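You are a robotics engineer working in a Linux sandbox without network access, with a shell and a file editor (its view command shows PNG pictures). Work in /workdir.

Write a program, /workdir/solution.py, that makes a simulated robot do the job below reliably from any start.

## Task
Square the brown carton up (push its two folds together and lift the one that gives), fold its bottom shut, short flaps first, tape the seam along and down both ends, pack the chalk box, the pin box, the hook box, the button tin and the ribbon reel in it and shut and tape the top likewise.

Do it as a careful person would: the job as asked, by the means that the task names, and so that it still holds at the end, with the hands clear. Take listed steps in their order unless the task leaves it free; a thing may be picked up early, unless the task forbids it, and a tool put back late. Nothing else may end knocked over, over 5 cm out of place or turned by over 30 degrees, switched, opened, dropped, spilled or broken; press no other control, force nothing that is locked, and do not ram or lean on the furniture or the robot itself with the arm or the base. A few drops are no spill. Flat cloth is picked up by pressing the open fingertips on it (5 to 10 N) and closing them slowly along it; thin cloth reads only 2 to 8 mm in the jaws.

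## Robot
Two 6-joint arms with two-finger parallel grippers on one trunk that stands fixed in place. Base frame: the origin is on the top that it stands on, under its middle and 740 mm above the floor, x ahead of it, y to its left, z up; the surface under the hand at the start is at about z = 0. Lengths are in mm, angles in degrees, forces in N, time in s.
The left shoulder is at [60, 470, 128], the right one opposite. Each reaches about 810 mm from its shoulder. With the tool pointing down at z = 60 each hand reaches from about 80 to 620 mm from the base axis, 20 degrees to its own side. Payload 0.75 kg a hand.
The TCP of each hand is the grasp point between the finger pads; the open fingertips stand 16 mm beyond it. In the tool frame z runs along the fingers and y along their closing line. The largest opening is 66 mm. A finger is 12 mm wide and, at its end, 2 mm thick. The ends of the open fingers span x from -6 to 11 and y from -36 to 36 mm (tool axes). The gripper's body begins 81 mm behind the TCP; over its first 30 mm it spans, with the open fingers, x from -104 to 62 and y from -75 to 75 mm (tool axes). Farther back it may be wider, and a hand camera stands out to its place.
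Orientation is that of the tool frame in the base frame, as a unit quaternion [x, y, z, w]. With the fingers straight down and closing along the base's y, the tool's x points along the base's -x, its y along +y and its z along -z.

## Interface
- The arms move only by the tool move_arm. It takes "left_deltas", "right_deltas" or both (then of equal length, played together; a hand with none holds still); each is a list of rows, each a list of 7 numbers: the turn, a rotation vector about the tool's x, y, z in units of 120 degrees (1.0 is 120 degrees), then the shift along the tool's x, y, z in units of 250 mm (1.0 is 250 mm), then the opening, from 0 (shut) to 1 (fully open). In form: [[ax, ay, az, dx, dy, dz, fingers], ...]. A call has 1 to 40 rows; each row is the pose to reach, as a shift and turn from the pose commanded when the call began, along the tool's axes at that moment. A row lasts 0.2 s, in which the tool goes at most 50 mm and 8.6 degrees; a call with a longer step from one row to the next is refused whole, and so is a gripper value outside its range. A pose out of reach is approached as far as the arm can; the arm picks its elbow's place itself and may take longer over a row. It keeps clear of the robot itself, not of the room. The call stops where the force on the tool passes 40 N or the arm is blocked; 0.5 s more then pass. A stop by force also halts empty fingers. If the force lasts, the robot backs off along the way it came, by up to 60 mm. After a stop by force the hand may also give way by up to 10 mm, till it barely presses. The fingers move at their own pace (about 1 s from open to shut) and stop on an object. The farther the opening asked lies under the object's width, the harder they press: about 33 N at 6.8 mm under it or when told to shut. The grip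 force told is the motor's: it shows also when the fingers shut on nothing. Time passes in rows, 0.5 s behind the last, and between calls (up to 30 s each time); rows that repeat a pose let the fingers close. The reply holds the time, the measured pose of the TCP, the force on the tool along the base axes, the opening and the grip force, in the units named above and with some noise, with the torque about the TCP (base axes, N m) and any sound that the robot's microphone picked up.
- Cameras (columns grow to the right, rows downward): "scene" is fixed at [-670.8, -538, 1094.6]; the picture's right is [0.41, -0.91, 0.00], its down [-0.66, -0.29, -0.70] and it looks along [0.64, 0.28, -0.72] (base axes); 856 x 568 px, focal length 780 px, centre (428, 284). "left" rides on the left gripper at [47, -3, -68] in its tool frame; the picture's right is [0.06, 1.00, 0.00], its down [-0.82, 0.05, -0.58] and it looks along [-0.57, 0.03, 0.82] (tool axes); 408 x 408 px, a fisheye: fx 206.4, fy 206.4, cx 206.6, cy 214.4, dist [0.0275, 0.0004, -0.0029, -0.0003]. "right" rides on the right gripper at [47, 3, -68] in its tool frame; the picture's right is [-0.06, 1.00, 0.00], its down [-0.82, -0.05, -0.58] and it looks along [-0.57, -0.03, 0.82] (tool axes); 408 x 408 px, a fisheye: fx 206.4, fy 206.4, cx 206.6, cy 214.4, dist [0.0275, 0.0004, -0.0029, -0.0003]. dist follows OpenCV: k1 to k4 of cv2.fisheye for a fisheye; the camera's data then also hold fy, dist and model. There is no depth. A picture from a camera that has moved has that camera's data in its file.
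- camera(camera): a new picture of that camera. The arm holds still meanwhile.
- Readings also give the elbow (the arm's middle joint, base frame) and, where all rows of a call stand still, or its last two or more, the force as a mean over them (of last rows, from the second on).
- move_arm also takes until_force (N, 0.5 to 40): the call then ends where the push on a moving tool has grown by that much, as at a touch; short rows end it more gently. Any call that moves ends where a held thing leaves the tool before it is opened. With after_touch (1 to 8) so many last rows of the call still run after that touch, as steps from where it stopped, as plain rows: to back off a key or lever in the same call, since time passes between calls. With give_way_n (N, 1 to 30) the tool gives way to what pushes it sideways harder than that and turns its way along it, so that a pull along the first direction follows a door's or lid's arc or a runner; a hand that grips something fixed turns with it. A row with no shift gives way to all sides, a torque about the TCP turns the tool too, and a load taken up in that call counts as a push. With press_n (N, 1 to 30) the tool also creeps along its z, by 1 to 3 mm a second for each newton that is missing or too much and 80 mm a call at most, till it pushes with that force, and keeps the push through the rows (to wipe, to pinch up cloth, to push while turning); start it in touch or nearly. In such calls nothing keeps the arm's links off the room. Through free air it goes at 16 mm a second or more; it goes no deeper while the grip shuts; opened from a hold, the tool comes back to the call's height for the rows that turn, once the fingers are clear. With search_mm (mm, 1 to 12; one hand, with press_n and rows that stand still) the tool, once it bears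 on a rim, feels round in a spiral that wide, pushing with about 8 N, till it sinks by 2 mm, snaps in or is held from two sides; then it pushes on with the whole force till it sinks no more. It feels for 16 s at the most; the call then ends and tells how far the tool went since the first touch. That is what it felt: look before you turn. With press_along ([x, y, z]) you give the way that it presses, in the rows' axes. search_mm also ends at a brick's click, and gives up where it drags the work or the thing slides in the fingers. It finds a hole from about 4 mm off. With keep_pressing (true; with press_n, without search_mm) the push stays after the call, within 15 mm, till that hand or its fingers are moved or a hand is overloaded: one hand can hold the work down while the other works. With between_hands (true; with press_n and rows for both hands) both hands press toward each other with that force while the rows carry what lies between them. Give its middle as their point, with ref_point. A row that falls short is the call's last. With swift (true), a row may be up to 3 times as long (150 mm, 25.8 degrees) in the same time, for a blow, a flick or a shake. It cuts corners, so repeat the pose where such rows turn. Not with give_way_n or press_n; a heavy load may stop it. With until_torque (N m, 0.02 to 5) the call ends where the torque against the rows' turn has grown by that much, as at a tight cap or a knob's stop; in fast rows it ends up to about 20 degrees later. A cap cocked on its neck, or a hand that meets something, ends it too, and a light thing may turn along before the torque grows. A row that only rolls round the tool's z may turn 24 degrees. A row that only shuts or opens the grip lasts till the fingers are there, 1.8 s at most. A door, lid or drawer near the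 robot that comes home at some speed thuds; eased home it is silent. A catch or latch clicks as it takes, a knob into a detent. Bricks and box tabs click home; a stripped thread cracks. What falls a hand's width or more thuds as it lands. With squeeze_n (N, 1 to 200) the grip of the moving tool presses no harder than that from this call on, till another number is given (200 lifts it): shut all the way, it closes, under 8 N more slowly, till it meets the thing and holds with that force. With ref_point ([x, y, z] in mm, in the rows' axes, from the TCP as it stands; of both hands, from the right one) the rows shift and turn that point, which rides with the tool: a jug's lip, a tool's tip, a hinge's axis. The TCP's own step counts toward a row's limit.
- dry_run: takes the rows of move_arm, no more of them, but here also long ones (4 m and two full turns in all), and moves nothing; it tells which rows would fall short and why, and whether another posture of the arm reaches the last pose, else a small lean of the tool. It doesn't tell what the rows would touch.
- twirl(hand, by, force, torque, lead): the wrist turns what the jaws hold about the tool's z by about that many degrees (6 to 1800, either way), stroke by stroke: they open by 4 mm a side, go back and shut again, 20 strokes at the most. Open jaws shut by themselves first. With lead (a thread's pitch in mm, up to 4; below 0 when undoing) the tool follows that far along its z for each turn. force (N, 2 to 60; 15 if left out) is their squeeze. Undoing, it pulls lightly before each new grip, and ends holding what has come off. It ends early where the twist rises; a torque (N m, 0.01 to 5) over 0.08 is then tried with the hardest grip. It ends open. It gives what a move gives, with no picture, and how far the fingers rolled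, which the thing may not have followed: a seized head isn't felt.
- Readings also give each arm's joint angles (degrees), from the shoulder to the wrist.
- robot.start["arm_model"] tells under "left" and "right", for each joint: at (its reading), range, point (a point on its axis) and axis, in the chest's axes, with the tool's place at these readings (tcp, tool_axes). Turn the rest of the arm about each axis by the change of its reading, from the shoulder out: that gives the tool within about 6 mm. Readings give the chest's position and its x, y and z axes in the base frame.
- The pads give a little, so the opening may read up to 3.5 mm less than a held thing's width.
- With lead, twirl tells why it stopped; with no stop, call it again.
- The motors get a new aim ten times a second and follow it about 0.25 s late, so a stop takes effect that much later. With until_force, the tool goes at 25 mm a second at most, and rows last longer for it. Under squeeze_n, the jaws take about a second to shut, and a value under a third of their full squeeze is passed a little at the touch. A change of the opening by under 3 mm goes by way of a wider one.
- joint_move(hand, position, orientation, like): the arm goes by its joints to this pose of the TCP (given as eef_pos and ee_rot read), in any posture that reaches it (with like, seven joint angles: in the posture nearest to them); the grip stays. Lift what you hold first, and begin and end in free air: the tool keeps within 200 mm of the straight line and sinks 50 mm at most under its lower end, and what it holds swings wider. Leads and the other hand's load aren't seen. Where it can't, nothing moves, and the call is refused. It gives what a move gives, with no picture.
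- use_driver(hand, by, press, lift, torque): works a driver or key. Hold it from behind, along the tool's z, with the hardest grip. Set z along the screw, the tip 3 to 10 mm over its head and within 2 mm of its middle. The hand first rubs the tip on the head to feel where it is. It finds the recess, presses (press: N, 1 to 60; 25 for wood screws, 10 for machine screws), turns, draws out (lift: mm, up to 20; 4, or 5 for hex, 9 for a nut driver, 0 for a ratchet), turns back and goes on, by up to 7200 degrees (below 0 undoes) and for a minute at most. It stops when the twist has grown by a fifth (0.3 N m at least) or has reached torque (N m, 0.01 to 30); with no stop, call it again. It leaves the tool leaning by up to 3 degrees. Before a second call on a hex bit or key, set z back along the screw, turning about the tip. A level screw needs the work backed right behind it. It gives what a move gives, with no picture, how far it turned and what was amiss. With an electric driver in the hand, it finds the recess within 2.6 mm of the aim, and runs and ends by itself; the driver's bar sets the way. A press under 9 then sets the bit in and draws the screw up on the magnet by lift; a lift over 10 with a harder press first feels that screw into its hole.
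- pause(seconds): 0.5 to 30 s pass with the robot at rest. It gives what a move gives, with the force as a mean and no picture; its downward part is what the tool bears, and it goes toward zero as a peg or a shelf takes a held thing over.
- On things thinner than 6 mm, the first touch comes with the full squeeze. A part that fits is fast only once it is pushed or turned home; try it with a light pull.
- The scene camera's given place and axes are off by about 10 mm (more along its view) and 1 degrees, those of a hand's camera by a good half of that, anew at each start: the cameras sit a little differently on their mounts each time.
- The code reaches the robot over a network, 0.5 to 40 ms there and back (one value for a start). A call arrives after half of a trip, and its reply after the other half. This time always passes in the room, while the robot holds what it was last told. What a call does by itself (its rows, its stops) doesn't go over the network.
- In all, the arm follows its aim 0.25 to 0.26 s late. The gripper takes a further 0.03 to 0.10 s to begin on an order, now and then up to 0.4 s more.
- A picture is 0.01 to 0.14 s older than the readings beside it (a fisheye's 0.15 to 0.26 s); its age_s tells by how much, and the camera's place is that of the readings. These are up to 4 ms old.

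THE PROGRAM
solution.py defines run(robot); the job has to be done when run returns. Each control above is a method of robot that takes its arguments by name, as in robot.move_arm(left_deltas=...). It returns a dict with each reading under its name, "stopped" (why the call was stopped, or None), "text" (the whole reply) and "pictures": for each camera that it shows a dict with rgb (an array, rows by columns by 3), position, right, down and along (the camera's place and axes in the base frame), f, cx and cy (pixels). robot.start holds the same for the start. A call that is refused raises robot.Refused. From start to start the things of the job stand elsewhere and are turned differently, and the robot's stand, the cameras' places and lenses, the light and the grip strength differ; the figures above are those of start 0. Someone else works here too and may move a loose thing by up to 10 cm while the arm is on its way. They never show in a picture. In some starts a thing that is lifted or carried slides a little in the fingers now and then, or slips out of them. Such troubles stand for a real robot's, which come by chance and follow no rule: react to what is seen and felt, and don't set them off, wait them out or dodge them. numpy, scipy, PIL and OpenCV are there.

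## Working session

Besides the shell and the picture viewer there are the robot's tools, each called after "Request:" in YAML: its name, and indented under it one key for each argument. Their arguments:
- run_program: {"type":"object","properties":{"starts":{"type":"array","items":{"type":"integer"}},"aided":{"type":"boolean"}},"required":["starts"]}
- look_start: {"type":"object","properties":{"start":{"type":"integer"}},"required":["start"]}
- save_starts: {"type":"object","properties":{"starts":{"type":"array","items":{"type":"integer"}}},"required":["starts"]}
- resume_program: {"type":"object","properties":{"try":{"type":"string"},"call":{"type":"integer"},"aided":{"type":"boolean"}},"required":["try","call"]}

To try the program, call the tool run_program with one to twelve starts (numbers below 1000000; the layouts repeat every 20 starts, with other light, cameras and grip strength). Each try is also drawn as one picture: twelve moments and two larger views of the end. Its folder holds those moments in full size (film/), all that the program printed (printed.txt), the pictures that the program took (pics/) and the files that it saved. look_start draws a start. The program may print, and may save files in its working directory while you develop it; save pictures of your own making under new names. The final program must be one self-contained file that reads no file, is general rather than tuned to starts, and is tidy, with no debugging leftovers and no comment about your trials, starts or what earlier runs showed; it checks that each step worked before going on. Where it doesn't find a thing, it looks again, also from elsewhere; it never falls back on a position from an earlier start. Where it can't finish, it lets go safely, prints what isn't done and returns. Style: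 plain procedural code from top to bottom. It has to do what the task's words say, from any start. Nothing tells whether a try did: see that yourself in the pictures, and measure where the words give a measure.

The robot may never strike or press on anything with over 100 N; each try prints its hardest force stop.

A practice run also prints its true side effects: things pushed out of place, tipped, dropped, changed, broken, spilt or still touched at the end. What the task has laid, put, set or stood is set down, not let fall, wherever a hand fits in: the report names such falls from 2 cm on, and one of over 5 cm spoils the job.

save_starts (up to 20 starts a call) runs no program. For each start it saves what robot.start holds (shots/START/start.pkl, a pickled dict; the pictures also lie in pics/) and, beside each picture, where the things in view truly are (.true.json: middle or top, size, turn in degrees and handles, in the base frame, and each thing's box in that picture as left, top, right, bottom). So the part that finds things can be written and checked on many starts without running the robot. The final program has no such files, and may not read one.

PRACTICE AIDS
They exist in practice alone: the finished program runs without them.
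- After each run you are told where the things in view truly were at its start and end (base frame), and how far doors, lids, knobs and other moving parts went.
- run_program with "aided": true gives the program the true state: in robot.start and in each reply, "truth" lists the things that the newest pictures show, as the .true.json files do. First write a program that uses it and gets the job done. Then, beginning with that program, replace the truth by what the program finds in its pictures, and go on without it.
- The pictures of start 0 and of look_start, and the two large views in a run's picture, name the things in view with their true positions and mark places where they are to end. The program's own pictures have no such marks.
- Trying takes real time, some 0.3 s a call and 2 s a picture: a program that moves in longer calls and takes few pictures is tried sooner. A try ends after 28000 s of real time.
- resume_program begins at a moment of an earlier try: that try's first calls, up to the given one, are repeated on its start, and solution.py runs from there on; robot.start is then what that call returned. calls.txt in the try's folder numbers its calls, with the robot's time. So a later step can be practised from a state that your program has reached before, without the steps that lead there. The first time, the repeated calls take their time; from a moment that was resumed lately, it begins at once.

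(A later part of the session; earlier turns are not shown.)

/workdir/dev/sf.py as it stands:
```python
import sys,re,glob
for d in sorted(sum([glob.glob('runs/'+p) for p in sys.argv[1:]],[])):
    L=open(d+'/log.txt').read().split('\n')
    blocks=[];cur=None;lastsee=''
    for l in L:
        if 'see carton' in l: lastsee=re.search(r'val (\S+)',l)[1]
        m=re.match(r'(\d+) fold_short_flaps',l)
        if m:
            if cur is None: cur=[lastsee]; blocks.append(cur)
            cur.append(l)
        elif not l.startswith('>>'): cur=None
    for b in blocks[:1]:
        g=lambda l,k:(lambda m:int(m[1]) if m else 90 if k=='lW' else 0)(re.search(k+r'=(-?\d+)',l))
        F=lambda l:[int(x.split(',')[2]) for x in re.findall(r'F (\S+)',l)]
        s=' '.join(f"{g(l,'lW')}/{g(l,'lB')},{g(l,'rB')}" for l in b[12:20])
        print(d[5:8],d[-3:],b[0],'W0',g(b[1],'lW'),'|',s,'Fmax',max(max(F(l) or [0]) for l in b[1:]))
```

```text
truly, at the start (base frame, mm): brown carton middle [139.0, -283.0, 2.0], turned -84.0 degrees; chalk box middle [246.0, 290.0, 26.0], turned -115.0 degrees; brown carton inside top [99.0, -287.0, 79.0], turned -84.0 degrees; pin box middle [89.0, 158.0, 23.0], turned -108.0 degrees; hook box middle [126.0, 252.0, 25.0], turned -112.0 degrees; button tin middle [178.0, 117.0, 26.0], turned -111.0 degrees; ribbon reel middle [214.0, 202.0, 26.0], turned -121.0 degrees; carton leaflet middle [420.0, -295.0, 133.0], turned -90.0 degrees; green t-shirt middle [583.0, 54.0, 29.0]; trimmings board middle [168.0, 222.0, 6.0], turned -111.0 degrees; brown carton left top flap middle [215.0, -241.0, 8.0], turned to 0.0 degrees (shut 90.0, open 0.0); brown carton front top flap middle [222.0, -275.0, 2.0], turned to 0.0 degrees (shut 90.0, open 0.0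); purple shorts middle [414.0, 334.0, 22.0]; brown carton left wall middle [135.0, -248.0, 8.0], turned to 2.0 degrees (shut 90.0, open 0.0); brown carton back top flap middle [237.0, -424.0, 11.0], turned to 0.0 degrees (shut 90.0, open 0.0); brown carton left bottom flap middle [56.0, -256.0, 8.0], turned to 0.0 degrees (shut 90.0, open 0.0)
truly, at the end (base frame, mm): brown carton middle [184.0, 53.0, 122.0], turned -167.0 degrees; chalk box middle [240.0, 363.0, 26.0], turned -113.0 degrees; brown carton inside top [200.0, -22.0, 161.0], turned -167.0 degrees; pin box middle [87.0, 227.0, 23.0], turned -106.0 degrees; hook box middle [121.0, 321.0, 25.0], turned -110.0 degrees; button tin middle [177.0, 188.0, 26.0], turned -110.0 degrees; ribbon reel middle [210.0, 274.0, 26.0], turned -120.0 degrees; brown carton back bottom flap middle [215.0, -120.0, 198.0], turned to -35.2 degrees (shut 90.0, open 0.0); brown carton front bottom flap middle [179.0, 75.0, 198.0], turned to -35.3 degrees (shut 90.0, open 0.0); brown carton right bottom flap middle [125.0, -40.0, 161.0], turned to 94.0 degrees (shut 90.0, open 0.0); brown carton left bottom flap middle [269.0, -5.0, 160.0], turned to 94.2 degrees (shut 90.0, open 0.0); brown carton back wall middle [211.0, -98.0, 122.0], turned to 92.6 degrees (shut 90.0, open 0.0); brown carton right wall middle [88.0, -47.0, 122.0], turned to 87.4 degrees (shut 90.0, open 0.0); brown carton left wall middle [306.0, 1.0, 122.0], turned to 87.4 degrees (shut 90.0, open 0.0); brown carton back top flap middle [210.0, -97.0, 38.0], turned to 1.5 degrees (shut 90.0, open 0.0); brown carton front top flap middle [184.0, 53.0, 38.0], turned to -0.2 degrees (shut 90.0, open 0.0)
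truly, parts that move: brown carton left top flap turns from 90 (shut) to 0 (open) degrees: 0 at the start, 0 to 0 on the way, 0 at the end; brown carton front top flap turns from 90 (shut) to 0 (open) degrees: 0 at the start, -0.9 to 1.3 on the way, -0.2 at the end; brown carton left wall turns from 90 (shut) to 0 (open) degrees: 2 at the start, 2 to 135 on the way, 87.4 at the end; brown carton back top flap turns from 90 (shut) to 0 (open) degrees: 0 at the start, 0 to 2.4 on the way, 1.5 at the end; brown carton left bottom flap turns from 90 (shut) to 0 (open) degrees: 0 at the start, 0 to 151.2 on the way, 94.2 at the end; brown carton back wall turns from 90 (shut) to 0 (open) degrees: 178 at the start, 45 to 178 on the way, 92.6 at the end; brown carton front bottom flap turns from 90 (shut) to 0 (open) degrees: 0 at the start, -67.2 to 0.7 on the way, -35.3 at the end; brown carton back bottom flap turns from 90 (shut) to 0 (open) degrees: 0 at the start, -66.9 to 0 on the way, -35.2 at the end

start 163: the program ran to its end; ended at 320 s after 204 calls; force stops 0; side effects: pk goods was pushed out of place; picture: runs/073_start163/film.png
truly, at the start (base frame, mm): chalk box middle [256.0, 81.0, 26.0], turned -102.0 degrees; brown carton inside top [78.0, -288.0, 79.0], turned -83.0 degrees; pin box middle [133.0, -83.0, 23.0], turned -95.0 degrees; hook box middle [148.0, 16.0, 25.0], turned -99.0 degrees; button tin middle [229.0, -103.0, 26.0], turned -98.0 degrees; ribbon reel middle [245.0, -12.0, 26.0], turned -108.0 degrees; carton leaflet middle [456.0, -359.0, 133.0], turned -93.0 degrees; brown carton back top flap middle [219.0, -422.0, 11.0], turned to 0.0 degrees (shut 90.0, open 0.0); brown carton front top flap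 middle [201.0, -273.0, 2.0], turned to 0.0 degrees (shut 90.0, open 0.0); brown carton left top flap middle [193.0, -238.0, 8.0], turned to 0.0 degrees (shut 90.0, open 0.0); purple shorts middle [464.0, 284.0, 22.0]; brown carton back wall middle [135.0, -432.0, 11.0], turned to 178.0 degrees (shut 90.0, open 0.0); brown carton left wall middle [113.0, -248.0, 8.0], turned to 2.0 degrees (shut 90.0, open 0.0); brown carton back bottom flap middle [52.0, -442.0, 11.0], turned to 0.0 degrees (shut 90.0, open 0.0); brown carton front bottom flap middle [34.0, -293.0, 2.0], turned to 0.0 degrees (shut 90.0, open 0.0); brown carton left bottom flap middle [34.0, -258.0, 8.0], turned to 0.0 degrees (shut 90.0, open 0.0)
truly, at the end (base frame, mm): brown carton middle [208.0, 63.0, 122.0], turned -176.0 degrees; chalk box middle [236.0, 378.0, 26.0], turned -102.0 degrees; brown carton inside top [213.0, -14.0, 161.0], turned -176.0 degrees; pin box middle [114.0, 213.0, 23.0], turned -95.0 degrees; hook box middle [128.0, 312.0, 25.0], turned -98.0 degrees; button tin middle [210.0, 193.0, 26.0], turned -98.0 degrees; ribbon reel middle [225.0, 284.0, 26.0], turned -108.0 degrees; brown carton front bottom flap middle [207.0, 80.0, 201.0], turned to -27.0 degrees (shut 90.0, open 0.0); brown carton back bottom flap middle [214.0, -112.0, 199.0], turned to -34.2 degrees (shut 90.0, open 0.0); brown carton left bottom flap middle [284.0, -7.0, 159.0], turned to 96.0 degrees (shut 90.0, open 0.0); brown carton back wall middle [213.0, -91.0, 122.0], turned to 92.6 degrees (shut 90.0, open 0.0); brown carton right bottom flap middle [137.0, -21.0, 159.0], turned to 96.8 degrees (shut 90.0, open 0.0); brown carton right wall middle [99.0, -22.0, 122.0], turned to 87.4 degrees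 (shut 90.0, open 0.0); brown carton front top flap middle [208.0, 63.0, 38.0], turned to 0.1 degrees (shut 90.0, open 0.0); brown carton back top flap middle [213.0, -90.0, 38.0], turned to 1.1 degrees (shut 90.0, open 0.0); brown carton left top flap middle [322.0, -6.0, 42.0], turned to 0.0 degrees (shut 90.0, open 0.0)
truly, parts that move: brown carton back top flap turns from 90 (shut) to 0 (open) degrees: 0 at the start, -1.7 to 1.1 on the way, 1.1 at the end; brown carton front top flap turns from 90 (shut) to 0 (open) degrees: 0 at the start, 0 to 4.1 on the way, 0.1 at the end; brown carton left top flap turns from 90 (shut) to 0 (open) degrees: 0 at the start, 0 to 0 on the way, 0 at the end; brown carton back wall turns from 90 (shut) to 0 (open) degrees: 178 at the start, 45 to 178 on the way, 92.6 at the end; brown carton left wall turns from 90 (shut) to 0 (open) degrees: 2 at the start, 2 to 135 on the way, 87.4 at the end; brown carton back bottom flap turns from 90 (shut) to 0 (open) degrees: 0 at the start, -65.1 to 0 on the way, -34.2 at the end; brown carton front bottom flap turns from 90 (shut) to 0 (open) degrees: 0 at the start, -53.8 to 0.5 on the way, -27 at the end; brown carton left bottom flap turns from 90 (shut) to 0 (open) degrees: 0 at the start, 0 to 149.4 on the way, 96 at the end

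start 144: the program ran to its end; ended at 311 s after 198 calls; force stops 0; side effects: pk goods was pushed out of place; picture: runs/073_start144/film.png
truly, at the start (base frame, mm): chalk box middle [166.0, 21.0, 26.0], turned 76.0 degrees; brown carton inside top [149.0, -316.0, 79.0], turned -82.0 degrees; pin box middle [294.0, 182.0, 23.0], turned 84.0 degrees; hook box middle [277.0, 83.0, 25.0], turned 80.0 degrees; button tin middle [198.0, 204.0, 26.0], turned 80.0 degrees; ribbon reel middle [181.0, 114.0, 26.0], turned 70.0 degrees; carton leaflet middle [481.0, -365.0, 133.0], turned -86.0 degrees; brown carton back top flap middle [293.0, -446.0, 11.0], turned to 0.0 degrees (shut 90.0, open 0.0); brown carton front top flap middle [271.0, -298.0, 2.0], turned to 0.0 degrees (shut 90.0, open 0.0); brown carton back wall middle [210.0, -458.0, 11.0], turned to 178.0 degrees (shut 90.0, open 0.0); brown carton left top flap middle [262.0, -264.0, 8.0], turned to 0.0 degrees (shut 90.0, open 0.0); purple shorts middle [465.0, 284.0, 22.0]; brown carton left wall middle [183.0, -275.0, 8.0], turned to 2.0 degrees (shut 90.0, open 0.0); brown carton back bottom flap middle [127.0, -471.0, 11.0], turned to 0.0 degrees (shut 90.0, open 0.0); brown carton front bottom flap middle [105.0, -322.0, 2.0], turned to 0.0 degrees (shut 90.0, open 0.0); brown carton left bottom flap middle [104.0, -287.0, 8.0], turned to 0.0 degrees (shut 90.0, open 0.0)
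truly, at the end (base frame, mm): brown carton middle [178.0, 57.0, 122.0], turned -166.0 degrees; chalk box middle [133.0, 205.0, 26.0], turned 78.0 degrees; brown carton inside top [197.0, -17.0, 161.0], turned -166.0 degrees; pin box middle [257.0, 369.0, 23.0], turned 85.0 degrees; hook box middle [242.0, 270.0, 25.0], turned 81.0 degrees; button tin middle [168.0, 380.0, 26.0], turned 89.0 degrees; ribbon reel middle [145.0, 299.0, 26.0], turned 71.0 degrees; brown carton back bottom flap middle [215.0, -115.0, 198.0], turned to -35.8 degrees (shut 90.0, open 0.0); brown carton front bottom flap middle [173.0, 77.0, 199.0], turned to -32.4 degrees (shut 90.0, open 0.0); brown carton left bottom flap middle [265.0, 2.0, 159.0], turned to 96.6 degrees (shut 90.0, open 0.0); brown carton right bottom flap middle [122.0, -38.0, 158.0], turned to 97.4 degrees (shut 90.0, open 0.0); brown carton back wall middle [209.0, -93.0, 122.0], turned to 92.6 degrees (shut 90.0, open 0.0); brown carton left wall middle [302.0, 10.0, 122.0], turned to 87.4 degrees (shut 90.0, open 0.0); brown carton right wall middle [85.0, -45.0, 122.0], turned to 87.4 degrees (shut 90.0, open 0.0); brown carton back top flap middle [209.0, -92.0, 38.0], turned to 1.0 degrees (shut 90.0, open 0.0); brown carton front top flap middle [178.0, 57.0, 38.0], turned to 0.5 degrees (shut 90.0, open 0.0)
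truly, parts that move: brown carton back top flap turns from 90 (shut) to 0 (open) degrees: 0 at the start, -0.3 to 1 on the way, 1 at the end; brown carton front top flap turns from 90 (shut) to 0 (open) degrees: 0 at the start, 0 to 1.4 on the way, 0.5 at the end; brown carton back wall turns from 90 (shut) to 0 (open) degrees: 178 at the start, 45 to 178 on the way, 92.6 at the end; brown carton left top flap turns from 90 (shut) to 0 (open) degrees: 0 at the start, 0 to 0 on the way, 0 at the end; brown carton left wall turns from 90 (shut) to 0 (open) degrees: 2 at the start, 2 to 135 on the way, 87.4 at the end; brown carton back bottom flap turns from 90 (shut) to 0 (open) degrees: 0 at the start, -68.3 to 0 on the way, -35.8 at the end; brown carton front bottom flap turns from 90 (shut) to 0 (open) degrees: 0 at the start, -62.4 to 0.6 on the way, -32.4 at the end; brown carton left bottom flap turns from 90 (shut) to 0 (open) degrees: 0 at the start, 0 to 151.2 on the way, 96.6 at the end

start 133: the program ran to its end; ended at 309 s after 201 calls; force stops 0; side effects: pk goods was pushed out of place; picture: runs/073_start133/film.png
truly, at the start (base frame, mm): brown carton middle [185.0, -290.0, 2.0], turned -106.0 degrees; chalk box middle [320.0, -1.0, 26.0], turned -176.0 degrees; brown carton inside top [147.0, -279.0, 79.0], turned -106.0 degrees; pin box middle [129.0, 73.0, 23.0], turned -169.0 degrees; hook box middle [228.0, 86.0, 25.0], turned -173.0 degrees; button tin middle [136.0, -25.0, 26.0], turned -173.0 degrees; ribbon reel middle [227.0, -15.0, 26.0], turned 177.0 degrees; trimmings board middle [223.0, 35.0, 6.0], turned -173.0 degrees; carton leaflet middle [507.0, -350.0, 133.0], turned -72.0 degrees; brown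 carton left wall middle [195.0, -256.0, 8.0], turned to 2.0 degrees (shut 90.0, open 0.0); brown carton front top flap middle [266.0, -312.0, 2.0], turned to 0.0 degrees (shut 90.0, open 0.0); brown carton left top flap middle [272.0, -278.0, 8.0], turned to 0.0 degrees (shut 90.0, open 0.0); brown carton back top flap middle [225.0, -457.0, 11.0], turned to 0.0 degrees (shut 90.0, open 0.0); brown carton left bottom flap middle [118.0, -234.0, 8.0], turned to 0.0 degrees (shut 90.0, open 0.0); brown carton back wall middle [144.0, -434.0, 11.0], turned to 178.0 degrees (shut 90.0, open 0.0); brown carton front bottom flap middle [104.0, -267.0, 2.0], turned to 0.0 degrees (shut 90.0, open 0.0)
truly, at the end (base frame, mm): brown carton middle [195.0, 56.0, 122.0], turned -173.0 degrees; chalk box middle [209.0, 190.0, 26.0], turned 168.0 degrees; brown carton inside top [205.0, -21.0, 161.0], turned -173.0 degrees; hook box middle [143.0, 312.0, 25.0], turned -177.0 degrees; button tin middle [25.0, 218.0, 26.0], turned 172.0 degrees; ribbon reel middle [116.0, 202.0, 26.0], turned 161.0 degrees; brown carton back bottom flap middle [211.0, -116.0, 201.0], turned to -28.6 degrees (shut 90.0, open 0.0); brown carton front bottom flap middle [192.0, 78.0, 198.0], turned to -35.4 degrees (shut 90.0, open 0.0); brown carton right bottom flap middle [129.0, -32.0, 160.0], turned to 94.7 degrees (shut 90.0, open 0.0); brown carton back wall middle [208.0, -98.0, 122.0], turned to 92.6 degrees (shut 90.0, open 0.0); brown carton left bottom flap middle [275.0, -10.0, 161.0], turned to 93.5 degrees (shut 90.0, open 0.0); brown carton right wall middle [91.0, -35.0, 122.0], turned to 87.4 degrees (shut 90.0, open 0.0); brown carton left wall middle [313.0, -7.0, 122.0], turned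 to 87.4 degrees (shut 90.0, open 0.0); brown carton back top flap middle [208.0, -97.0, 38.0], turned to 1.3 degrees (shut 90.0, open 0.0); brown carton front top flap middle [195.0, 55.0, 38.0], turned to 0.1 degrees (shut 90.0, open 0.0); brown carton right top flap middle [91.0, -35.0, 42.0], turned to -0.1 degrees (shut 90.0, open 0.0)
truly, parts that move: brown carton left wall turns from 90 (shut) to 0 (open) degrees: 2 at the start, 2 to 135 on the way, 87.4 at the end; brown carton front top flap turns from 90 (shut) to 0 (open) degrees: 0 at the start, -2.3 to 1.3 on the way, 0.1 at the end; brown carton left top flap turns from 90 (shut) to 0 (open) degrees: 0 at the start, 0 to 0 on the way, 0 at the end; brown carton back top flap turns from 90 (shut) to 0 (open) degrees: 0 at the start, 0 to 4 on the way, 1.3 at the end; brown carton left bottom flap turns from 90 (shut) to 0 (open) degrees: 0 at the start, 0 to 147.2 on the way, 93.5 at the end; brown carton back wall turns from 90 (shut) to 0 (open) degrees: 178 at the start, 45 to 178 on the way, 92.6 at the end; brown carton front bottom flap turns from 90 (shut) to 0 (open) degrees: 0 at the start, -67.4 to 0.6 on the way, -35.4 at the end; brown carton back bottom flap turns from 90 (shut) to 0 (open) degrees: 0 at the start, -55.8 to 0 on the way, -28.6 at the end

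start 139: the program ran to its end; ended at 334 s after 214 calls; force stops 0; side effects: pk goods was pushed out of place; picture: runs/073_start139/film.png
truly, at the start (base frame, mm): chalk box middle [184.0, -30.0, 26.0], turned 94.0 degrees; brown carton inside top [64.0, -299.0, 79.0], turned -91.0 degrees; pin box middle [257.0, 161.0, 23.0], turned 101.0 degrees; hook box middle [271.0, 62.0, 25.0], turned 97.0 degrees; button tin middle [160.0, 154.0, 26.0], turned 98.0 degrees; ribbon reel middle [170.0, 63.0, 26.0], turned 88.0 degrees; purple shorts middle [465.0, 284.0, 22.0]; carton leaflet middle [495.0, -329.0, 133.0], turned -99.0 degrees; brown carton left top flap middle [184.0, -265.0, 8.0], turned to 0.0 degrees (shut 90.0, open 0.0); brown carton front top flap middle [187.0, -300.0, 2.0], turned to 0.0 degrees (shut 90.0, open 0.0); brown carton back top flap middle [186.0, -450.0, 11.0], turned to 0.0 degrees (shut 90.0, open 0.0); brown carton left wall middle [104.0, -264.0, 8.0], turned to 2.0 degrees (shut 90.0, open 0.0); brown carton back wall middle [102.0, -449.0, 11.0], turned to 178.0 degrees (shut 90.0, open 0.0); brown carton left bottom flap middle [24.0, -263.0, 8.0], turned to 0.0 degrees (shut 90.0, open 0.0); brown carton front bottom flap middle [20.0, -298.0, 2.0], turned to 0.0 degrees (shut 90.0, open 0.0); brown carton back bottom flap middle [18.0, -448.0, 11.0], turned to 0.0 degrees (shut 90.0, open 0.0)
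truly, at the end (base frame, mm): brown carton middle [179.0, 59.0, 122.0], turned -165.0 degrees; chalk box middle [166.0, 181.0, 26.0], turned 94.0 degrees; brown carton inside top [199.0, -15.0, 161.0], turned -165.0 degrees; pin box middle [238.0, 373.0, 23.0], turned 101.0 degrees; hook box middle [252.0, 273.0, 25.0], turned 97.0 degrees; button tin middle [143.0, 360.0, 26.0], turned 99.0 degrees; ribbon reel middle [151.0, 274.0, 26.0], turned 88.0 degrees; brown carton back bottom flap middle [218.0, -112.0, 198.0], turned to -34.9 degrees (shut 90.0, open 0.0); brown carton front bottom flap middle [173.0, 79.0, 200.0], turned to -31.9 degrees (shut 90.0, open 0.0); brown carton right bottom flap middle [124.0, -37.0, 158.0], turned to 97.2 degrees (shut 90.0, open 0.0); brown carton left bottom flap middle [266.0, 5.0, 159.0], turned to 96.6 degrees (shut 90.0, open 0.0); brown carton back wall middle [212.0, -91.0, 122.0], turned to 92.6 degrees (shut 90.0, open 0.0); brown carton right wall middle [87.0, -45.0, 122.0], turned to 87.4 degrees (shut 90.0, open 0.0); brown carton left wall middle [303.0, 13.0, 122.0], turned to 87.4 degrees (shut 90.0, open 0.0); brown carton back top flap middle [212.0, -91.0, 38.0], turned to 0.5 degrees (shut 90.0, open 0.0); brown carton front top flap middle [179.0, 58.0, 38.0], turned to 0.8 degrees (shut 90.0, open 0.0)
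truly, parts that move: brown carton left top flap turns from 90 (shut) to 0 (open) degrees: 0 at the start, 0 to 0 on the way, 0 at the end; brown carton front top flap turns from 90 (shut) to 0 (open) degrees: 0 at the start, 0 to 2.3 on the way, 0.8 at the end; brown carton back top flap turns from 90 (shut) to 0 (open) degrees: 0 at the start, -0.5 to 0.7 on the way, 0.5 at the end; brown carton left wall turns from 90 (shut) to 0 (open) degrees: 2 at the start, 2 to 135 on the way, 87.4 at the end; brown carton back wall turns from 90 (shut) to 0 (open) degrees: 178 at the start, 45 to 178 on the way, 92.6 at the end; brown carton left bottom flap turns from 90 (shut) to 0 (open) degrees: 0 at the start, 0 to 151.4 on the way, 96.6 at the end; brown carton front bottom flap turns from 90 (shut) to 0 (open) degrees: 0 at the start, -61.4 to 0.7 on the way, -31.9 at the end; brown carton back bottom flap turns from 90 (shut) to 0 (open) degrees: 0 at the start, -66.5 to 0 on the way, -34.9 at the end

start 132: the program ran to its end; ended at 167 s after 110 calls; force stops 0; side effects: pk goods was pushed out of place; picture: runs/073_start132/film.png
truly, at the start (base frame, mm): brown carton middle [135.0, -227.0, 2.0], turned -98.0 degrees; chalk box middle [272.0, 204.0, 26.0], turned -102.0 degrees; brown carton inside top [96.0, -221.0, 79.0], turned -98.0 degrees; pin box middle [150.0, 39.0, 23.0], turned -95.0 degrees; hook box middle [164.0, 138.0, 25.0], turned -99.0 degrees; button tin middle [246.0, 20.0, 26.0], turned -98.0 degrees; ribbon reel middle [261.0, 110.0, 26.0], turned -108.0 degrees; carton leaflet middle [484.0, -352.0, 133.0], turned -79.0 degrees; trimmings board middle [212.0, 119.0, 6.0], turned -98.0 degrees; brown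 carton left top flap middle [219.0, -203.0, 8.0], turned to 0.0 degrees (shut 90.0, open 0.0); green t-shirt middle [633.0, 4.0, 29.0]; brown carton back top flap middle [196.0, -387.0, 11.0], turned to 0.0 degrees (shut 90.0, open 0.0); purple shorts middle [465.0, 284.0, 22.0]; brown carton front top flap middle [218.0, -239.0, 2.0], turned to 0.0 degrees (shut 90.0, open 0.0); brown carton left wall middle [140.0, -192.0, 8.0], turned to 2.0 degrees (shut 90.0, open 0.0); brown carton back wall middle [113.0, -375.0, 11.0], turned to 178.0 degrees (shut 90.0, open 0.0)
truly, at the end (base frame, mm): brown carton middle [135.0, -227.0, 2.0], turned -98.0 degrees; chalk box middle [242.0, 376.0, 26.0], turned -102.0 degrees; brown carton inside top [96.0, -221.0, 79.0], turned -98.0 degrees; pin box middle [120.0, 211.0, 23.0], turned -94.0 degrees; hook box middle [134.0, 311.0, 25.0], turned -98.0 degrees; button tin middle [217.0, 192.0, 26.0], turned -98.0 degrees; ribbon reel middle [180.0, 261.0, 40.0], turned -21.0 degrees; trimmings board middle [182.0, 292.0, 6.0], turned -98.0 degrees; purple shorts middle [465.0, 284.0, 22.0]; carton leaflet middle [484.0, -352.0, 133.0], turned -79.0 degrees; brown carton front top flap middle [218.0, -239.0, 2.0], turned to 0.0 degrees (shut 90.0, open 0.0); brown carton back top flap middle [196.0, -387.0, 11.0], turned to 0.0 degrees (shut 90.0, open 0.0); brown carton left top flap middle [219.0, -203.0, 8.0], turned to 0.0 degrees (shut 90.0, open 0.0)
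truly, parts that move: brown carton left top flap turns from 90 (shut) to 0 (open) degrees: 0 at the start, 0 to 0 on the way, 0 at the end; brown carton back top flap turns from 90 (shut) to 0 (open) degrees: 0 at the start, 0 to 0 on the way, 0 at the end; brown carton front top flap turns from 90 (shut) to 0 (open) degrees: 0 at the start, 0 to 0 on the way, 0 at the end; brown carton left wall turns from 90 (shut) to 0 (open) degrees: 2 at the start, 2 to 2 on the way, 2 at the end; brown carton back wall turns from 90 (shut) to 0 (open) degrees: 178 at the start, 178 to 178 on the way, 178 at the end; brown carton left bottom flap turns from 90 (shut) to 0 (open) degrees: 0 at the start, 0 to 0 on the way, 0 at the end; brown carton front bottom flap turns from 90 (shut) to 0 (open) degrees: 0 at the start, 0 to 0 on the way, 0 at the end

start 142: the program ran to its end; ended at 310 s after 198 calls; force stops 0; side effects: pk goods was pushed out of place; picture: runs/073_start142/film.png
truly, at the start (base frame, mm): brown carton middle [123.0, -286.0, 2.0], turned -107.0 degrees; chalk box middle [293.0, 206.0, 26.0], turned -94.0 degrees; brown carton inside top [85.0, -275.0, 79.0], turned -107.0 degrees; pin box middle [195.0, 26.0, 23.0], turned -87.0 degrees; hook box middle [195.0, 126.0, 25.0], turned -91.0 degrees; button tin middle [293.0, 20.0, 26.0], turned -90.0 degrees; ribbon reel middle [295.0, 112.0, 26.0], turned -100.0 degrees; carton leaflet middle [460.0, -323.0, 133.0], turned -90.0 degrees; brown carton left top flap middle [210.0, -276.0, 8.0], turned to 0.0 degrees (shut 90.0, open 0.0); brown carton front top flap middle [203.0, -311.0, 2.0], turned to 0.0 degrees (shut 90.0, open 0.0); purple shorts middle [464.0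, 284.0, 22.0]; brown carton left wall middle [134.0, -253.0, 8.0], turned to 2.0 degrees (shut 90.0, open 0.0); brown carton back top flap middle [159.0, -454.0, 11.0], turned to 0.0 degrees (shut 90.0, open 0.0); brown carton back wall middle [79.0, -430.0, 11.0], turned to 178.0 degrees (shut 90.0, open 0.0); brown carton left bottom flap middle [57.0, -229.0, 8.0], turned to 0.0 degrees (shut 90.0, open 0.0); brown carton front bottom flap middle [43.0, -262.0, 2.0], turned to 0.0 degrees (shut 90.0, open 0.0)
truly, at the end (base frame, mm): brown carton middle [199.0, 61.0, 122.0], turned -176.0 degrees; brown carton inside top [204.0, -15.0, 161.0], turned -176.0 degrees; pin box middle [123.0, 208.0, 23.0], turned -87.0 degrees; button tin middle [221.0, 200.0, 26.0], turned -91.0 degrees; ribbon reel middle [213.0, 311.0, 26.0], turned -107.0 degrees; brown carton back bottom flap middle [205.0, -114.0, 199.0], turned to -33.6 degrees (shut 90.0, open 0.0); brown carton front bottom flap middle [198.0, 84.0, 198.0], turned to -36.2 degrees (shut 90.0, open 0.0); brown carton right bottom flap middle [128.0, -22.0, 164.0], turned to 89.2 degrees (shut 90.0, open 0.0); brown carton back wall middle [204.0, -93.0, 122.0], turned to 92.1 degrees (shut 90.0, open 0.0); brown carton left bottom flap middle [275.0, -10.0, 164.0], turned to 89.4 degrees (shut 90.0, open 0.0); brown carton right wall middle [90.0, -23.0, 122.0], turned to 87.9 degrees (shut 90.0, open 0.0); brown carton left wall middle [313.0, -9.0, 122.0], turned to 87.9 degrees (shut 90.0, open 0.0); brown carton back top flap middle [204.0, -92.0, 38.0], turned to 0.8 degrees (shut 90.0, open 0.0); brown carton front top flap middle [199.0, 61.0, 38.0], turned to 0.5 degrees (shut 90.0, open 0.0);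 brown carton right top flap middle [90.0, -23.0, 42.0], turned to -0.0 degrees (shut 90.0, open 0.0); brown carton left top flap middle [313.0, -9.0, 42.0], turned to 0.0 degrees (shut 90.0, open 0.0)
truly, parts that move: brown carton left top flap turns from 90 (shut) to 0 (open) degrees: 0 at the start, 0 to 0 on the way, 0 at the end; brown carton front top flap turns from 90 (shut) to 0 (open) degrees: 0 at the start, -1.1 to 1.4 on the way, 0.5 at the end; brown carton left wall turns from 90 (shut) to 0 (open) degrees: 2 at the start, 2 to 135 on the way, 87.9 at the end; brown carton back top flap turns from 90 (shut) to 0 (open) degrees: 0 at the start, 0 to 2.7 on the way, 0.8 at the end; brown carton back wall turns from 90 (shut) to 0 (open) degrees: 178 at the start, 45 to 178 on the way, 92.1 at the end; brown carton left bottom flap turns from 90 (shut) to 0 (open) degrees: 0 at the start, 0 to 147.3 on the way, 89.4 at the end; brown carton front bottom flap turns from 90 (shut) to 0 (open) degrees: 0 at the start, -68.6 to 0.8 on the way, -36.2 at the end; brown carton back bottom flap turns from 90 (shut) to 0 (open) degrees: 0 at the start, -64.4 to 0 on the way, -33.6 at the end

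start 119: the program ran to its end; ended at 321 s after 200 calls; force stops 0; side effects: pk goods was pushed out of place; picture: runs/073_start119/film.png
truly, at the start (base frame, mm): brown carton middle [104.0, -299.0, 2.0], turned -91.0 degrees; chalk box middle [184.0, -30.0, 26.0], turned 94.0 degrees; brown carton inside top [64.0, -299.0, 79.0], turned -91.0 degrees; pin box middle [257.0, 161.0, 23.0], turned 101.0 degrees; hook box middle [271.0, 62.0, 25.0], turned 97.0 degrees; button tin middle [159.0, 154.0, 26.0], turned 98.0 degrees; ribbon reel middle [170.0, 63.0, 26.0], turned 88.0 degrees; carton leaflet middle [495.0, -328.0, 133.0], turned -99.0 degrees; brown carton front top flap middle [188.0, -300.0, 2.0], turned to 0.0 degrees (shut 90.0, open 0.0); brown carton left top flap middle [184.0, -265.0, 8.0], turned to 0.0 degrees (shut 90.0, open 0.0); brown carton back top flap middle [186.0, -450.0, 11.0], turned to 0.0 degrees (shut 90.0, open 0.0); purple shorts middle [464.0, 284.0, 22.0]; brown carton left wall middle [104.0, -264.0, 8.0], turned to 2.0 degrees (shut 90.0, open 0.0); brown carton back wall middle [102.0, -449.0, 11.0], turned to 178.0 degrees (shut 90.0, open 0.0); brown carton left bottom flap middle [24.0, -263.0, 8.0], turned to 0.0 degrees (shut 90.0, open 0.0); brown carton front bottom flap middle [20.0, -298.0, 2.0], turned to 0.0 degrees (shut 90.0, open 0.0)
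truly, at the end (base frame, mm): brown carton middle [197.0, 64.0, 122.0], turned -174.0 degrees; chalk box middle [165.0, 184.0, 26.0], turned 94.0 degrees; brown carton inside top [205.0, -13.0, 161.0], turned -174.0 degrees; pin box middle [237.0, 376.0, 23.0], turned 102.0 degrees; hook box middle [251.0, 277.0, 25.0], turned 98.0 degrees; ribbon reel middle [150.0, 276.0, 26.0], turned 88.0 degrees; brown carton back bottom flap middle [209.0, -111.0, 199.0], turned to -33.2 degrees (shut 90.0, open 0.0); brown carton front bottom flap middle [195.0, 85.0, 199.0], turned to -34.4 degrees (shut 90.0, open 0.0); brown carton right bottom flap middle [129.0, -22.0, 160.0], turned to 95.1 degrees (shut 90.0, open 0.0); brown carton back wall middle [207.0, -90.0, 122.0], turned to 92.6 degrees (shut 90.0, open 0.0); brown carton left bottom flap middle [275.0, -4.0, 160.0], turned to 94.8 degrees (shut 90.0, open 0.0); brown carton right wall middle [91.0, -25.0, 122.0], turned to 87.4 degrees (shut 90.0, open 0.0); brown carton left wall middle [313.0, -1.0, 122.0], turned to 87.4 degrees (shut 90.0, open 0.0); brown carton back top flap middle [207.0, -89.0, 38.0], turned to 0.4 degrees (shut 90.0, open 0.0); brown carton front top flap middle [197.0, 63.0, 38.0], turned to 0.8 degrees (shut 90.0, open 0.0); brown carton right top flap middle [91.0, -25.0, 42.0], turned to -0.1 degrees (shut 90.0, open 0.0)
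truly, parts that move: brown carton front top flap turns from 90 (shut) to 0 (open) degrees: 0 at the start, -1.3 to 1.3 on the way, 0.8 at the end; brown carton left top flap turns from 90 (shut) to 0 (open) degrees: 0 at the start, 0 to 0 on the way, 0 at the end; brown carton back top flap turns from 90 (shut) to 0 (open) degrees: 0 at the start, -0.6 to 2.9 on the way, 0.4 at the end; brown carton left wall turns from 90 (shut) to 0 (open) degrees: 2 at the start, 2 to 135 on the way, 87.4 at the end; brown carton back wall turns from 90 (shut) to 0 (open) degrees: 178 at the start, 45 to 178 on the way, 92.6 at the end; brown carton left bottom flap turns from 90 (shut) to 0 (open) degrees: 0 at the start, 0 to 151 on the way, 94.8 at the end; brown carton front bottom flap turns from 90 (shut) to 0 (open) degrees: 0 at the start, -65.6 to 0.6 on the way, -34.4 at the end; brown carton back bottom flap turns from 90 (shut) to 0 (open) degrees: 0 at the start, -63.5 to 0 on the way, -33.2 at the end

start 105: the program ran to its end; ended at 365 s after 225 calls; force stops 0; side effects: pk goods was pushed out of place; picture: runs/073_start105/film.png
truly, at the start (base frame, mm): chalk box middle [364.0, -40.0, 26.0], turned 179.0 degrees; brown carton inside top [83.0, -274.0, 79.0], turned -66.0 degrees; pin box middle [180.0, 50.0, 23.0], turned -174.0 degrees; hook box middle [280.0, 55.0, 25.0], turned -178.0 degrees; button tin middle [178.0, -48.0, 26.0], turned -178.0 degrees; ribbon reel middle [270.0, -46.0, 26.0], turned 172.0 degrees; brown carton back top flap middle [257.0, -361.0, 11.0], turned to 0.0 degrees (shut 90.0, open 0.0); brown carton back wall middle [180.0, -395.0, 11.0], turned to 178.0 degrees (shut 90.0, open 0.0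); carton leaflet middle [475.0, -335.0, 133.0], turned -94.0 degrees; brown carton front top flap middle [196.0, -224.0, 2.0], turned to 0.0 degrees (shut 90.0, open 0.0); brown carton back bottom flap middle [104.0, -429.0, 11.0], turned to 0.0 degrees (shut 90.0, open 0.0); purple shorts middle [464.0, 284.0, 22.0]; brown carton left top flap middle [178.0, -194.0, 8.0], turned to 0.0 degrees (shut 90.0, open 0.0); brown carton left wall middle [105.0, -226.0, 8.0], turned to 2.0 degrees (shut 90.0, open 0.0); brown carton front bottom flap middle [43.0, -292.0, 2.0], turned to 0.0 degrees (shut 90.0, open 0.0); brown carton left bottom flap middle [32.0, -259.0, 8.0], turned to 0.0 degrees (shut 90.0, open 0.0)
truly, at the end (base frame, mm): brown carton middle [178.0, 59.0, 122.0], turned -165.0 degrees; chalk box middle [216.0, 192.0, 26.0], turned 167.0 degrees; brown carton inside top [197.0, -15.0, 161.0], turned -165.0 degrees; pin box middle [53.0, 317.0, 23.0], turned 175.0 degrees; hook box middle [150.0, 311.0, 25.0], turned 179.0 degrees; button tin middle [32.0, 221.0, 26.0], turned 171.0 degrees; ribbon reel middle [122.0, 205.0, 26.0], turned 161.0 degrees; brown carton back bottom flap middle [216.0, -114.0, 198.0], turned to -36.9 degrees (shut 90.0, open 0.0); brown carton front bottom flap middle [172.0, 80.0, 199.0], turned to -34.3 degrees (shut 90.0, open 0.0); brown carton right bottom flap middle [123.0, -36.0, 160.0], turned to 94.6 degrees (shut 90.0, open 0.0); brown carton back wall middle [210.0, -91.0, 122.0], turned to 92.6 degrees (shut 90.0, open 0.0); brown carton left bottom flap middle [265.0, 4.0, 160.0], turned to 94.3 degrees (shut 90.0, open 0.0); brown carton right wall middle [86.0, -45.0, 122.0], turned to 87.4 degrees (shut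 90.0, open 0.0); brown carton left wall middle [302.0, 12.0, 122.0], turned to 87.4 degrees (shut 90.0, open 0.0); brown carton back top flap middle [210.0, -91.0, 38.0], turned to 0.2 degrees (shut 90.0, open 0.0); brown carton front top flap middle [178.0, 59.0, 38.0], turned to 0.2 degrees (shut 90.0, open 0.0)
truly, parts that move: brown carton back top flap turns from 90 (shut) to 0 (open) degrees: 0 at the start, 0 to 0.5 on the way, 0.2 at the end; brown carton back wall turns from 90 (shut) to 0 (open) degrees: 178 at the start, 45 to 178 on the way, 92.6 at the end; brown carton front top flap turns from 90 (shut) to 0 (open) degrees: 0 at the start, 0 to 1.4 on the way, 0.2 at the end; brown carton back bottom flap turns from 90 (shut) to 0 (open) degrees: 0 at the start, -69.8 to 0 on the way, -36.9 at the end; brown carton left top flap turns from 90 (shut) to 0 (open) degrees: 0 at the start, 0 to 0 on the way, 0 at the end; brown carton left wall turns from 90 (shut) to 0 (open) degrees: 2 at the start, 2 to 135 on the way, 87.4 at the end; brown carton front bottom flap turns from 90 (shut) to 0 (open) degrees: 0 at the start, -65.6 to 0.8 on the way, -34.3 at the end; brown carton left bottom flap turns from 90 (shut) to 0 (open) degrees: 0 at the start, 0 to 148.5 on the way, 94.3 at the end
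```

```bash
cd /workdir; sed -i 's/b\[12:20\]/b[3:20:2]/' dev/sf.py; python3 dev/sf.py '073*'; grep -E '>> (case|PRINT|CRASH|!)' runs/073*/log.txt | cut -c10-200; grep -E '>>' runs/073_start132/log.txt | cut -c1-150 | tail -50
```

```text
073 105 4,-29,-38,1,0 W0 87 | 87/0,0 87/4,4 87/17,19 87/38,38 87/37,38 87/60,71 92/76,88 92/104,99 92/125,115 Fmax 12
073 119 3,-33,-33,1,0 W0 89 | 89/0,0 89/4,5 89/18,21 89/37,41 89/39,39 91/51,73 94/81,84 94/84,84 92/130,121 Fmax 23
073 133 -6,-34,-29,0,0 W0 95 | 95/0,0 95/0,0 94/9,11 92/27,24 91/38,36 90/38,52 93/65,84 92/89,91 92/113,106 Fmax 7
073 139 7,-32,-34,0,0 W0 84 | 84/0,0 84/5,5 84/18,21 85/38,40 85/42,40 85/70,70 87/83,84 87/102,98 87/122,115 Fmax 7
073 142 -2,-33,-34,2,-1 W0 93 | 93/0,0 93/3,4 93/15,18 92/31,38 92/35,37 91/67,76 92/88,92 92/99,100 92/120,123 Fmax 9
073 144 5,-30,-37,0,0 W0 86 | 86/0,0 86/5,3 86/18,19 86/36,40 86/38,39 86/59,76 88/80,90 88/103,99 88/123,116 Fmax 7
073 160 9,-33,-33,0,-1 W0 84 | 84/0,0 84/0,0 83/13,14 83/32,31 83/42,42 83/53,58 90/71,85 91/91,95 91/115,107 Fmax 9
073 163 -4,-27,-28,0,-1 W0 94 | 94/0,0 92/5,3 92/18,17 92/31,40 91/35,42 90/71,76 92/92,88 92/106,98 92/131,117 Fmax 7
073 165 6,-29,-36,1,-1 W0 87 | 87/0,0 87/0,0 86/9,10 86/27,29 87/40,40 88/46,43 93/76,75 92/90,93 92/112,110 Fmax 13
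073 168 2,-35,-30,2,-1 W0 90 | 90/0,0 90/0,0 89/11,9 89/30,26 88/40,40 88/41,60 91/36,85 71/21,42 71/22,42 Fmax 23
073 169 5,-34,-32,2,0 W0 87 | 87/0,0 87/4,4 87/17,20 88/38,36 88/38,39 88/55,72 94/76,84 92/103,98 92/127,116 Fmax 11
start105/log.txt:>> case 0.12 0
start119/log.txt:>> case 0.12 0
start132/log.txt:>> case 0.12 0
start132/log.txt:>> PRINT 77 Setback: the ribbon reel is not to be seen.
start132/log.txt:>> CRASH ion.py", line 873, in see_goods
start133/log.txt:>> case 0.25 0
start139/log.txt:>> case 0.12 0
start142/log.txt:>> case 0.12 0
start144/log.txt:>> case 0.12 -6
start160/log.txt:>> case 0.25 5
start163/log.txt:>> case 0.12 0
start165/log.txt:>> case 0.25 5
start168/log.txt:>> case 0.25 0
start169/log.txt:>> case 0.12 0
>> cal [0.3, 0.0, -0.1, -2.6, 0.5, -1.0, -0.3, -0.1, 0.1, -0.4, 1.0, -6.3] [0.6, -0.1, 0.0, -0.1, -2.3, 2.6, 0.2, 0.3, 0.2, -1.5, -2.2, -1.0]
>> case 0.12 0
>>   35 see board err 2,2,1 m0.89 pics 2 val  true 
>>   35 item chalk box err 2,3,1 m0.82
>>   35 item button tin err 4,2,0 m0.80
>>   35 item hook box err 3,3,1 m0.79
>>   35 item ribbon reel err 2,4,0 m0.80
>>   35 item pin box err 3,3,1 m0.78
>>   57 see board err 0,3,1 m0.92 pics 2 val  true 
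>>   57 item chalk box err -1,4,1 m0.91
>>   57 item button tin err 1,3,0 m0.78
>>   57 item hook box err 0,2,1 m0.81
>>   57 item ribbon reel err -3,-1,0 m0.32
>>   61 item ribbon reel err -4,-5,0 m0.27
>>   61 item ribbon reel err -1,1,0 m0.27
>>   65 item ribbon reel err -6,-8,0 m0.26 BAD
>>   65 item ribbon reel err -5,-7,0 m0.26
>>   69 item ribbon reel err 0,2,0 m0.29
>>   69 item ribbon reel err -3,-4,0 m0.33
>>   73 item ribbon reel err -8,-10,0 m0.26 BAD
>>   73 item ribbon reel err -9,-12,0 m0.22 BAD
>>   77 item ribbon reel err -2,-3,0 m0.28
>>   77 item ribbon reel err -3,-4,0 m0.26
>> PRINT 77 Setback: the ribbon reel is not to be seen.
>>   90 see board err 0,3,1 m0.83 pics 4 val  true 
>>   90 item chalk box err -1,4,1 m0.75
>>   90 item button tin err 1,2,0 m0.78
>>   90 item hook box err 0,2,0 m0.75
>>   90 item ribbon reel err -9,-10,0 m0.35 BAD
>>   94 item ribbon reel err -2,-1,0 m0.27
>>   94 item ribbon reel err -3,-4,0 m0.28
>>   98 item ribbon reel err -3,-2,0 m0.27
>>   98 item ribbon reel err -4,-3,0 m0.29
>>   102 item ribbon reel err -1,-2,0 m0.29
>>   102 item ribbon reel err 2,11,0 m0.31 BAD
>>   106 item ribbon reel err -7,-7,0 m0.26 BAD
>>   106 item ribbon reel err -8,-10,0 m0.29 BAD
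>>   110 item ribbon reel err -3,-3,0 m0.26
>>   110 item ribbon reel err -3,-4,0 m0.25
>> CRASH ion.py", line 873, in see_goods
```

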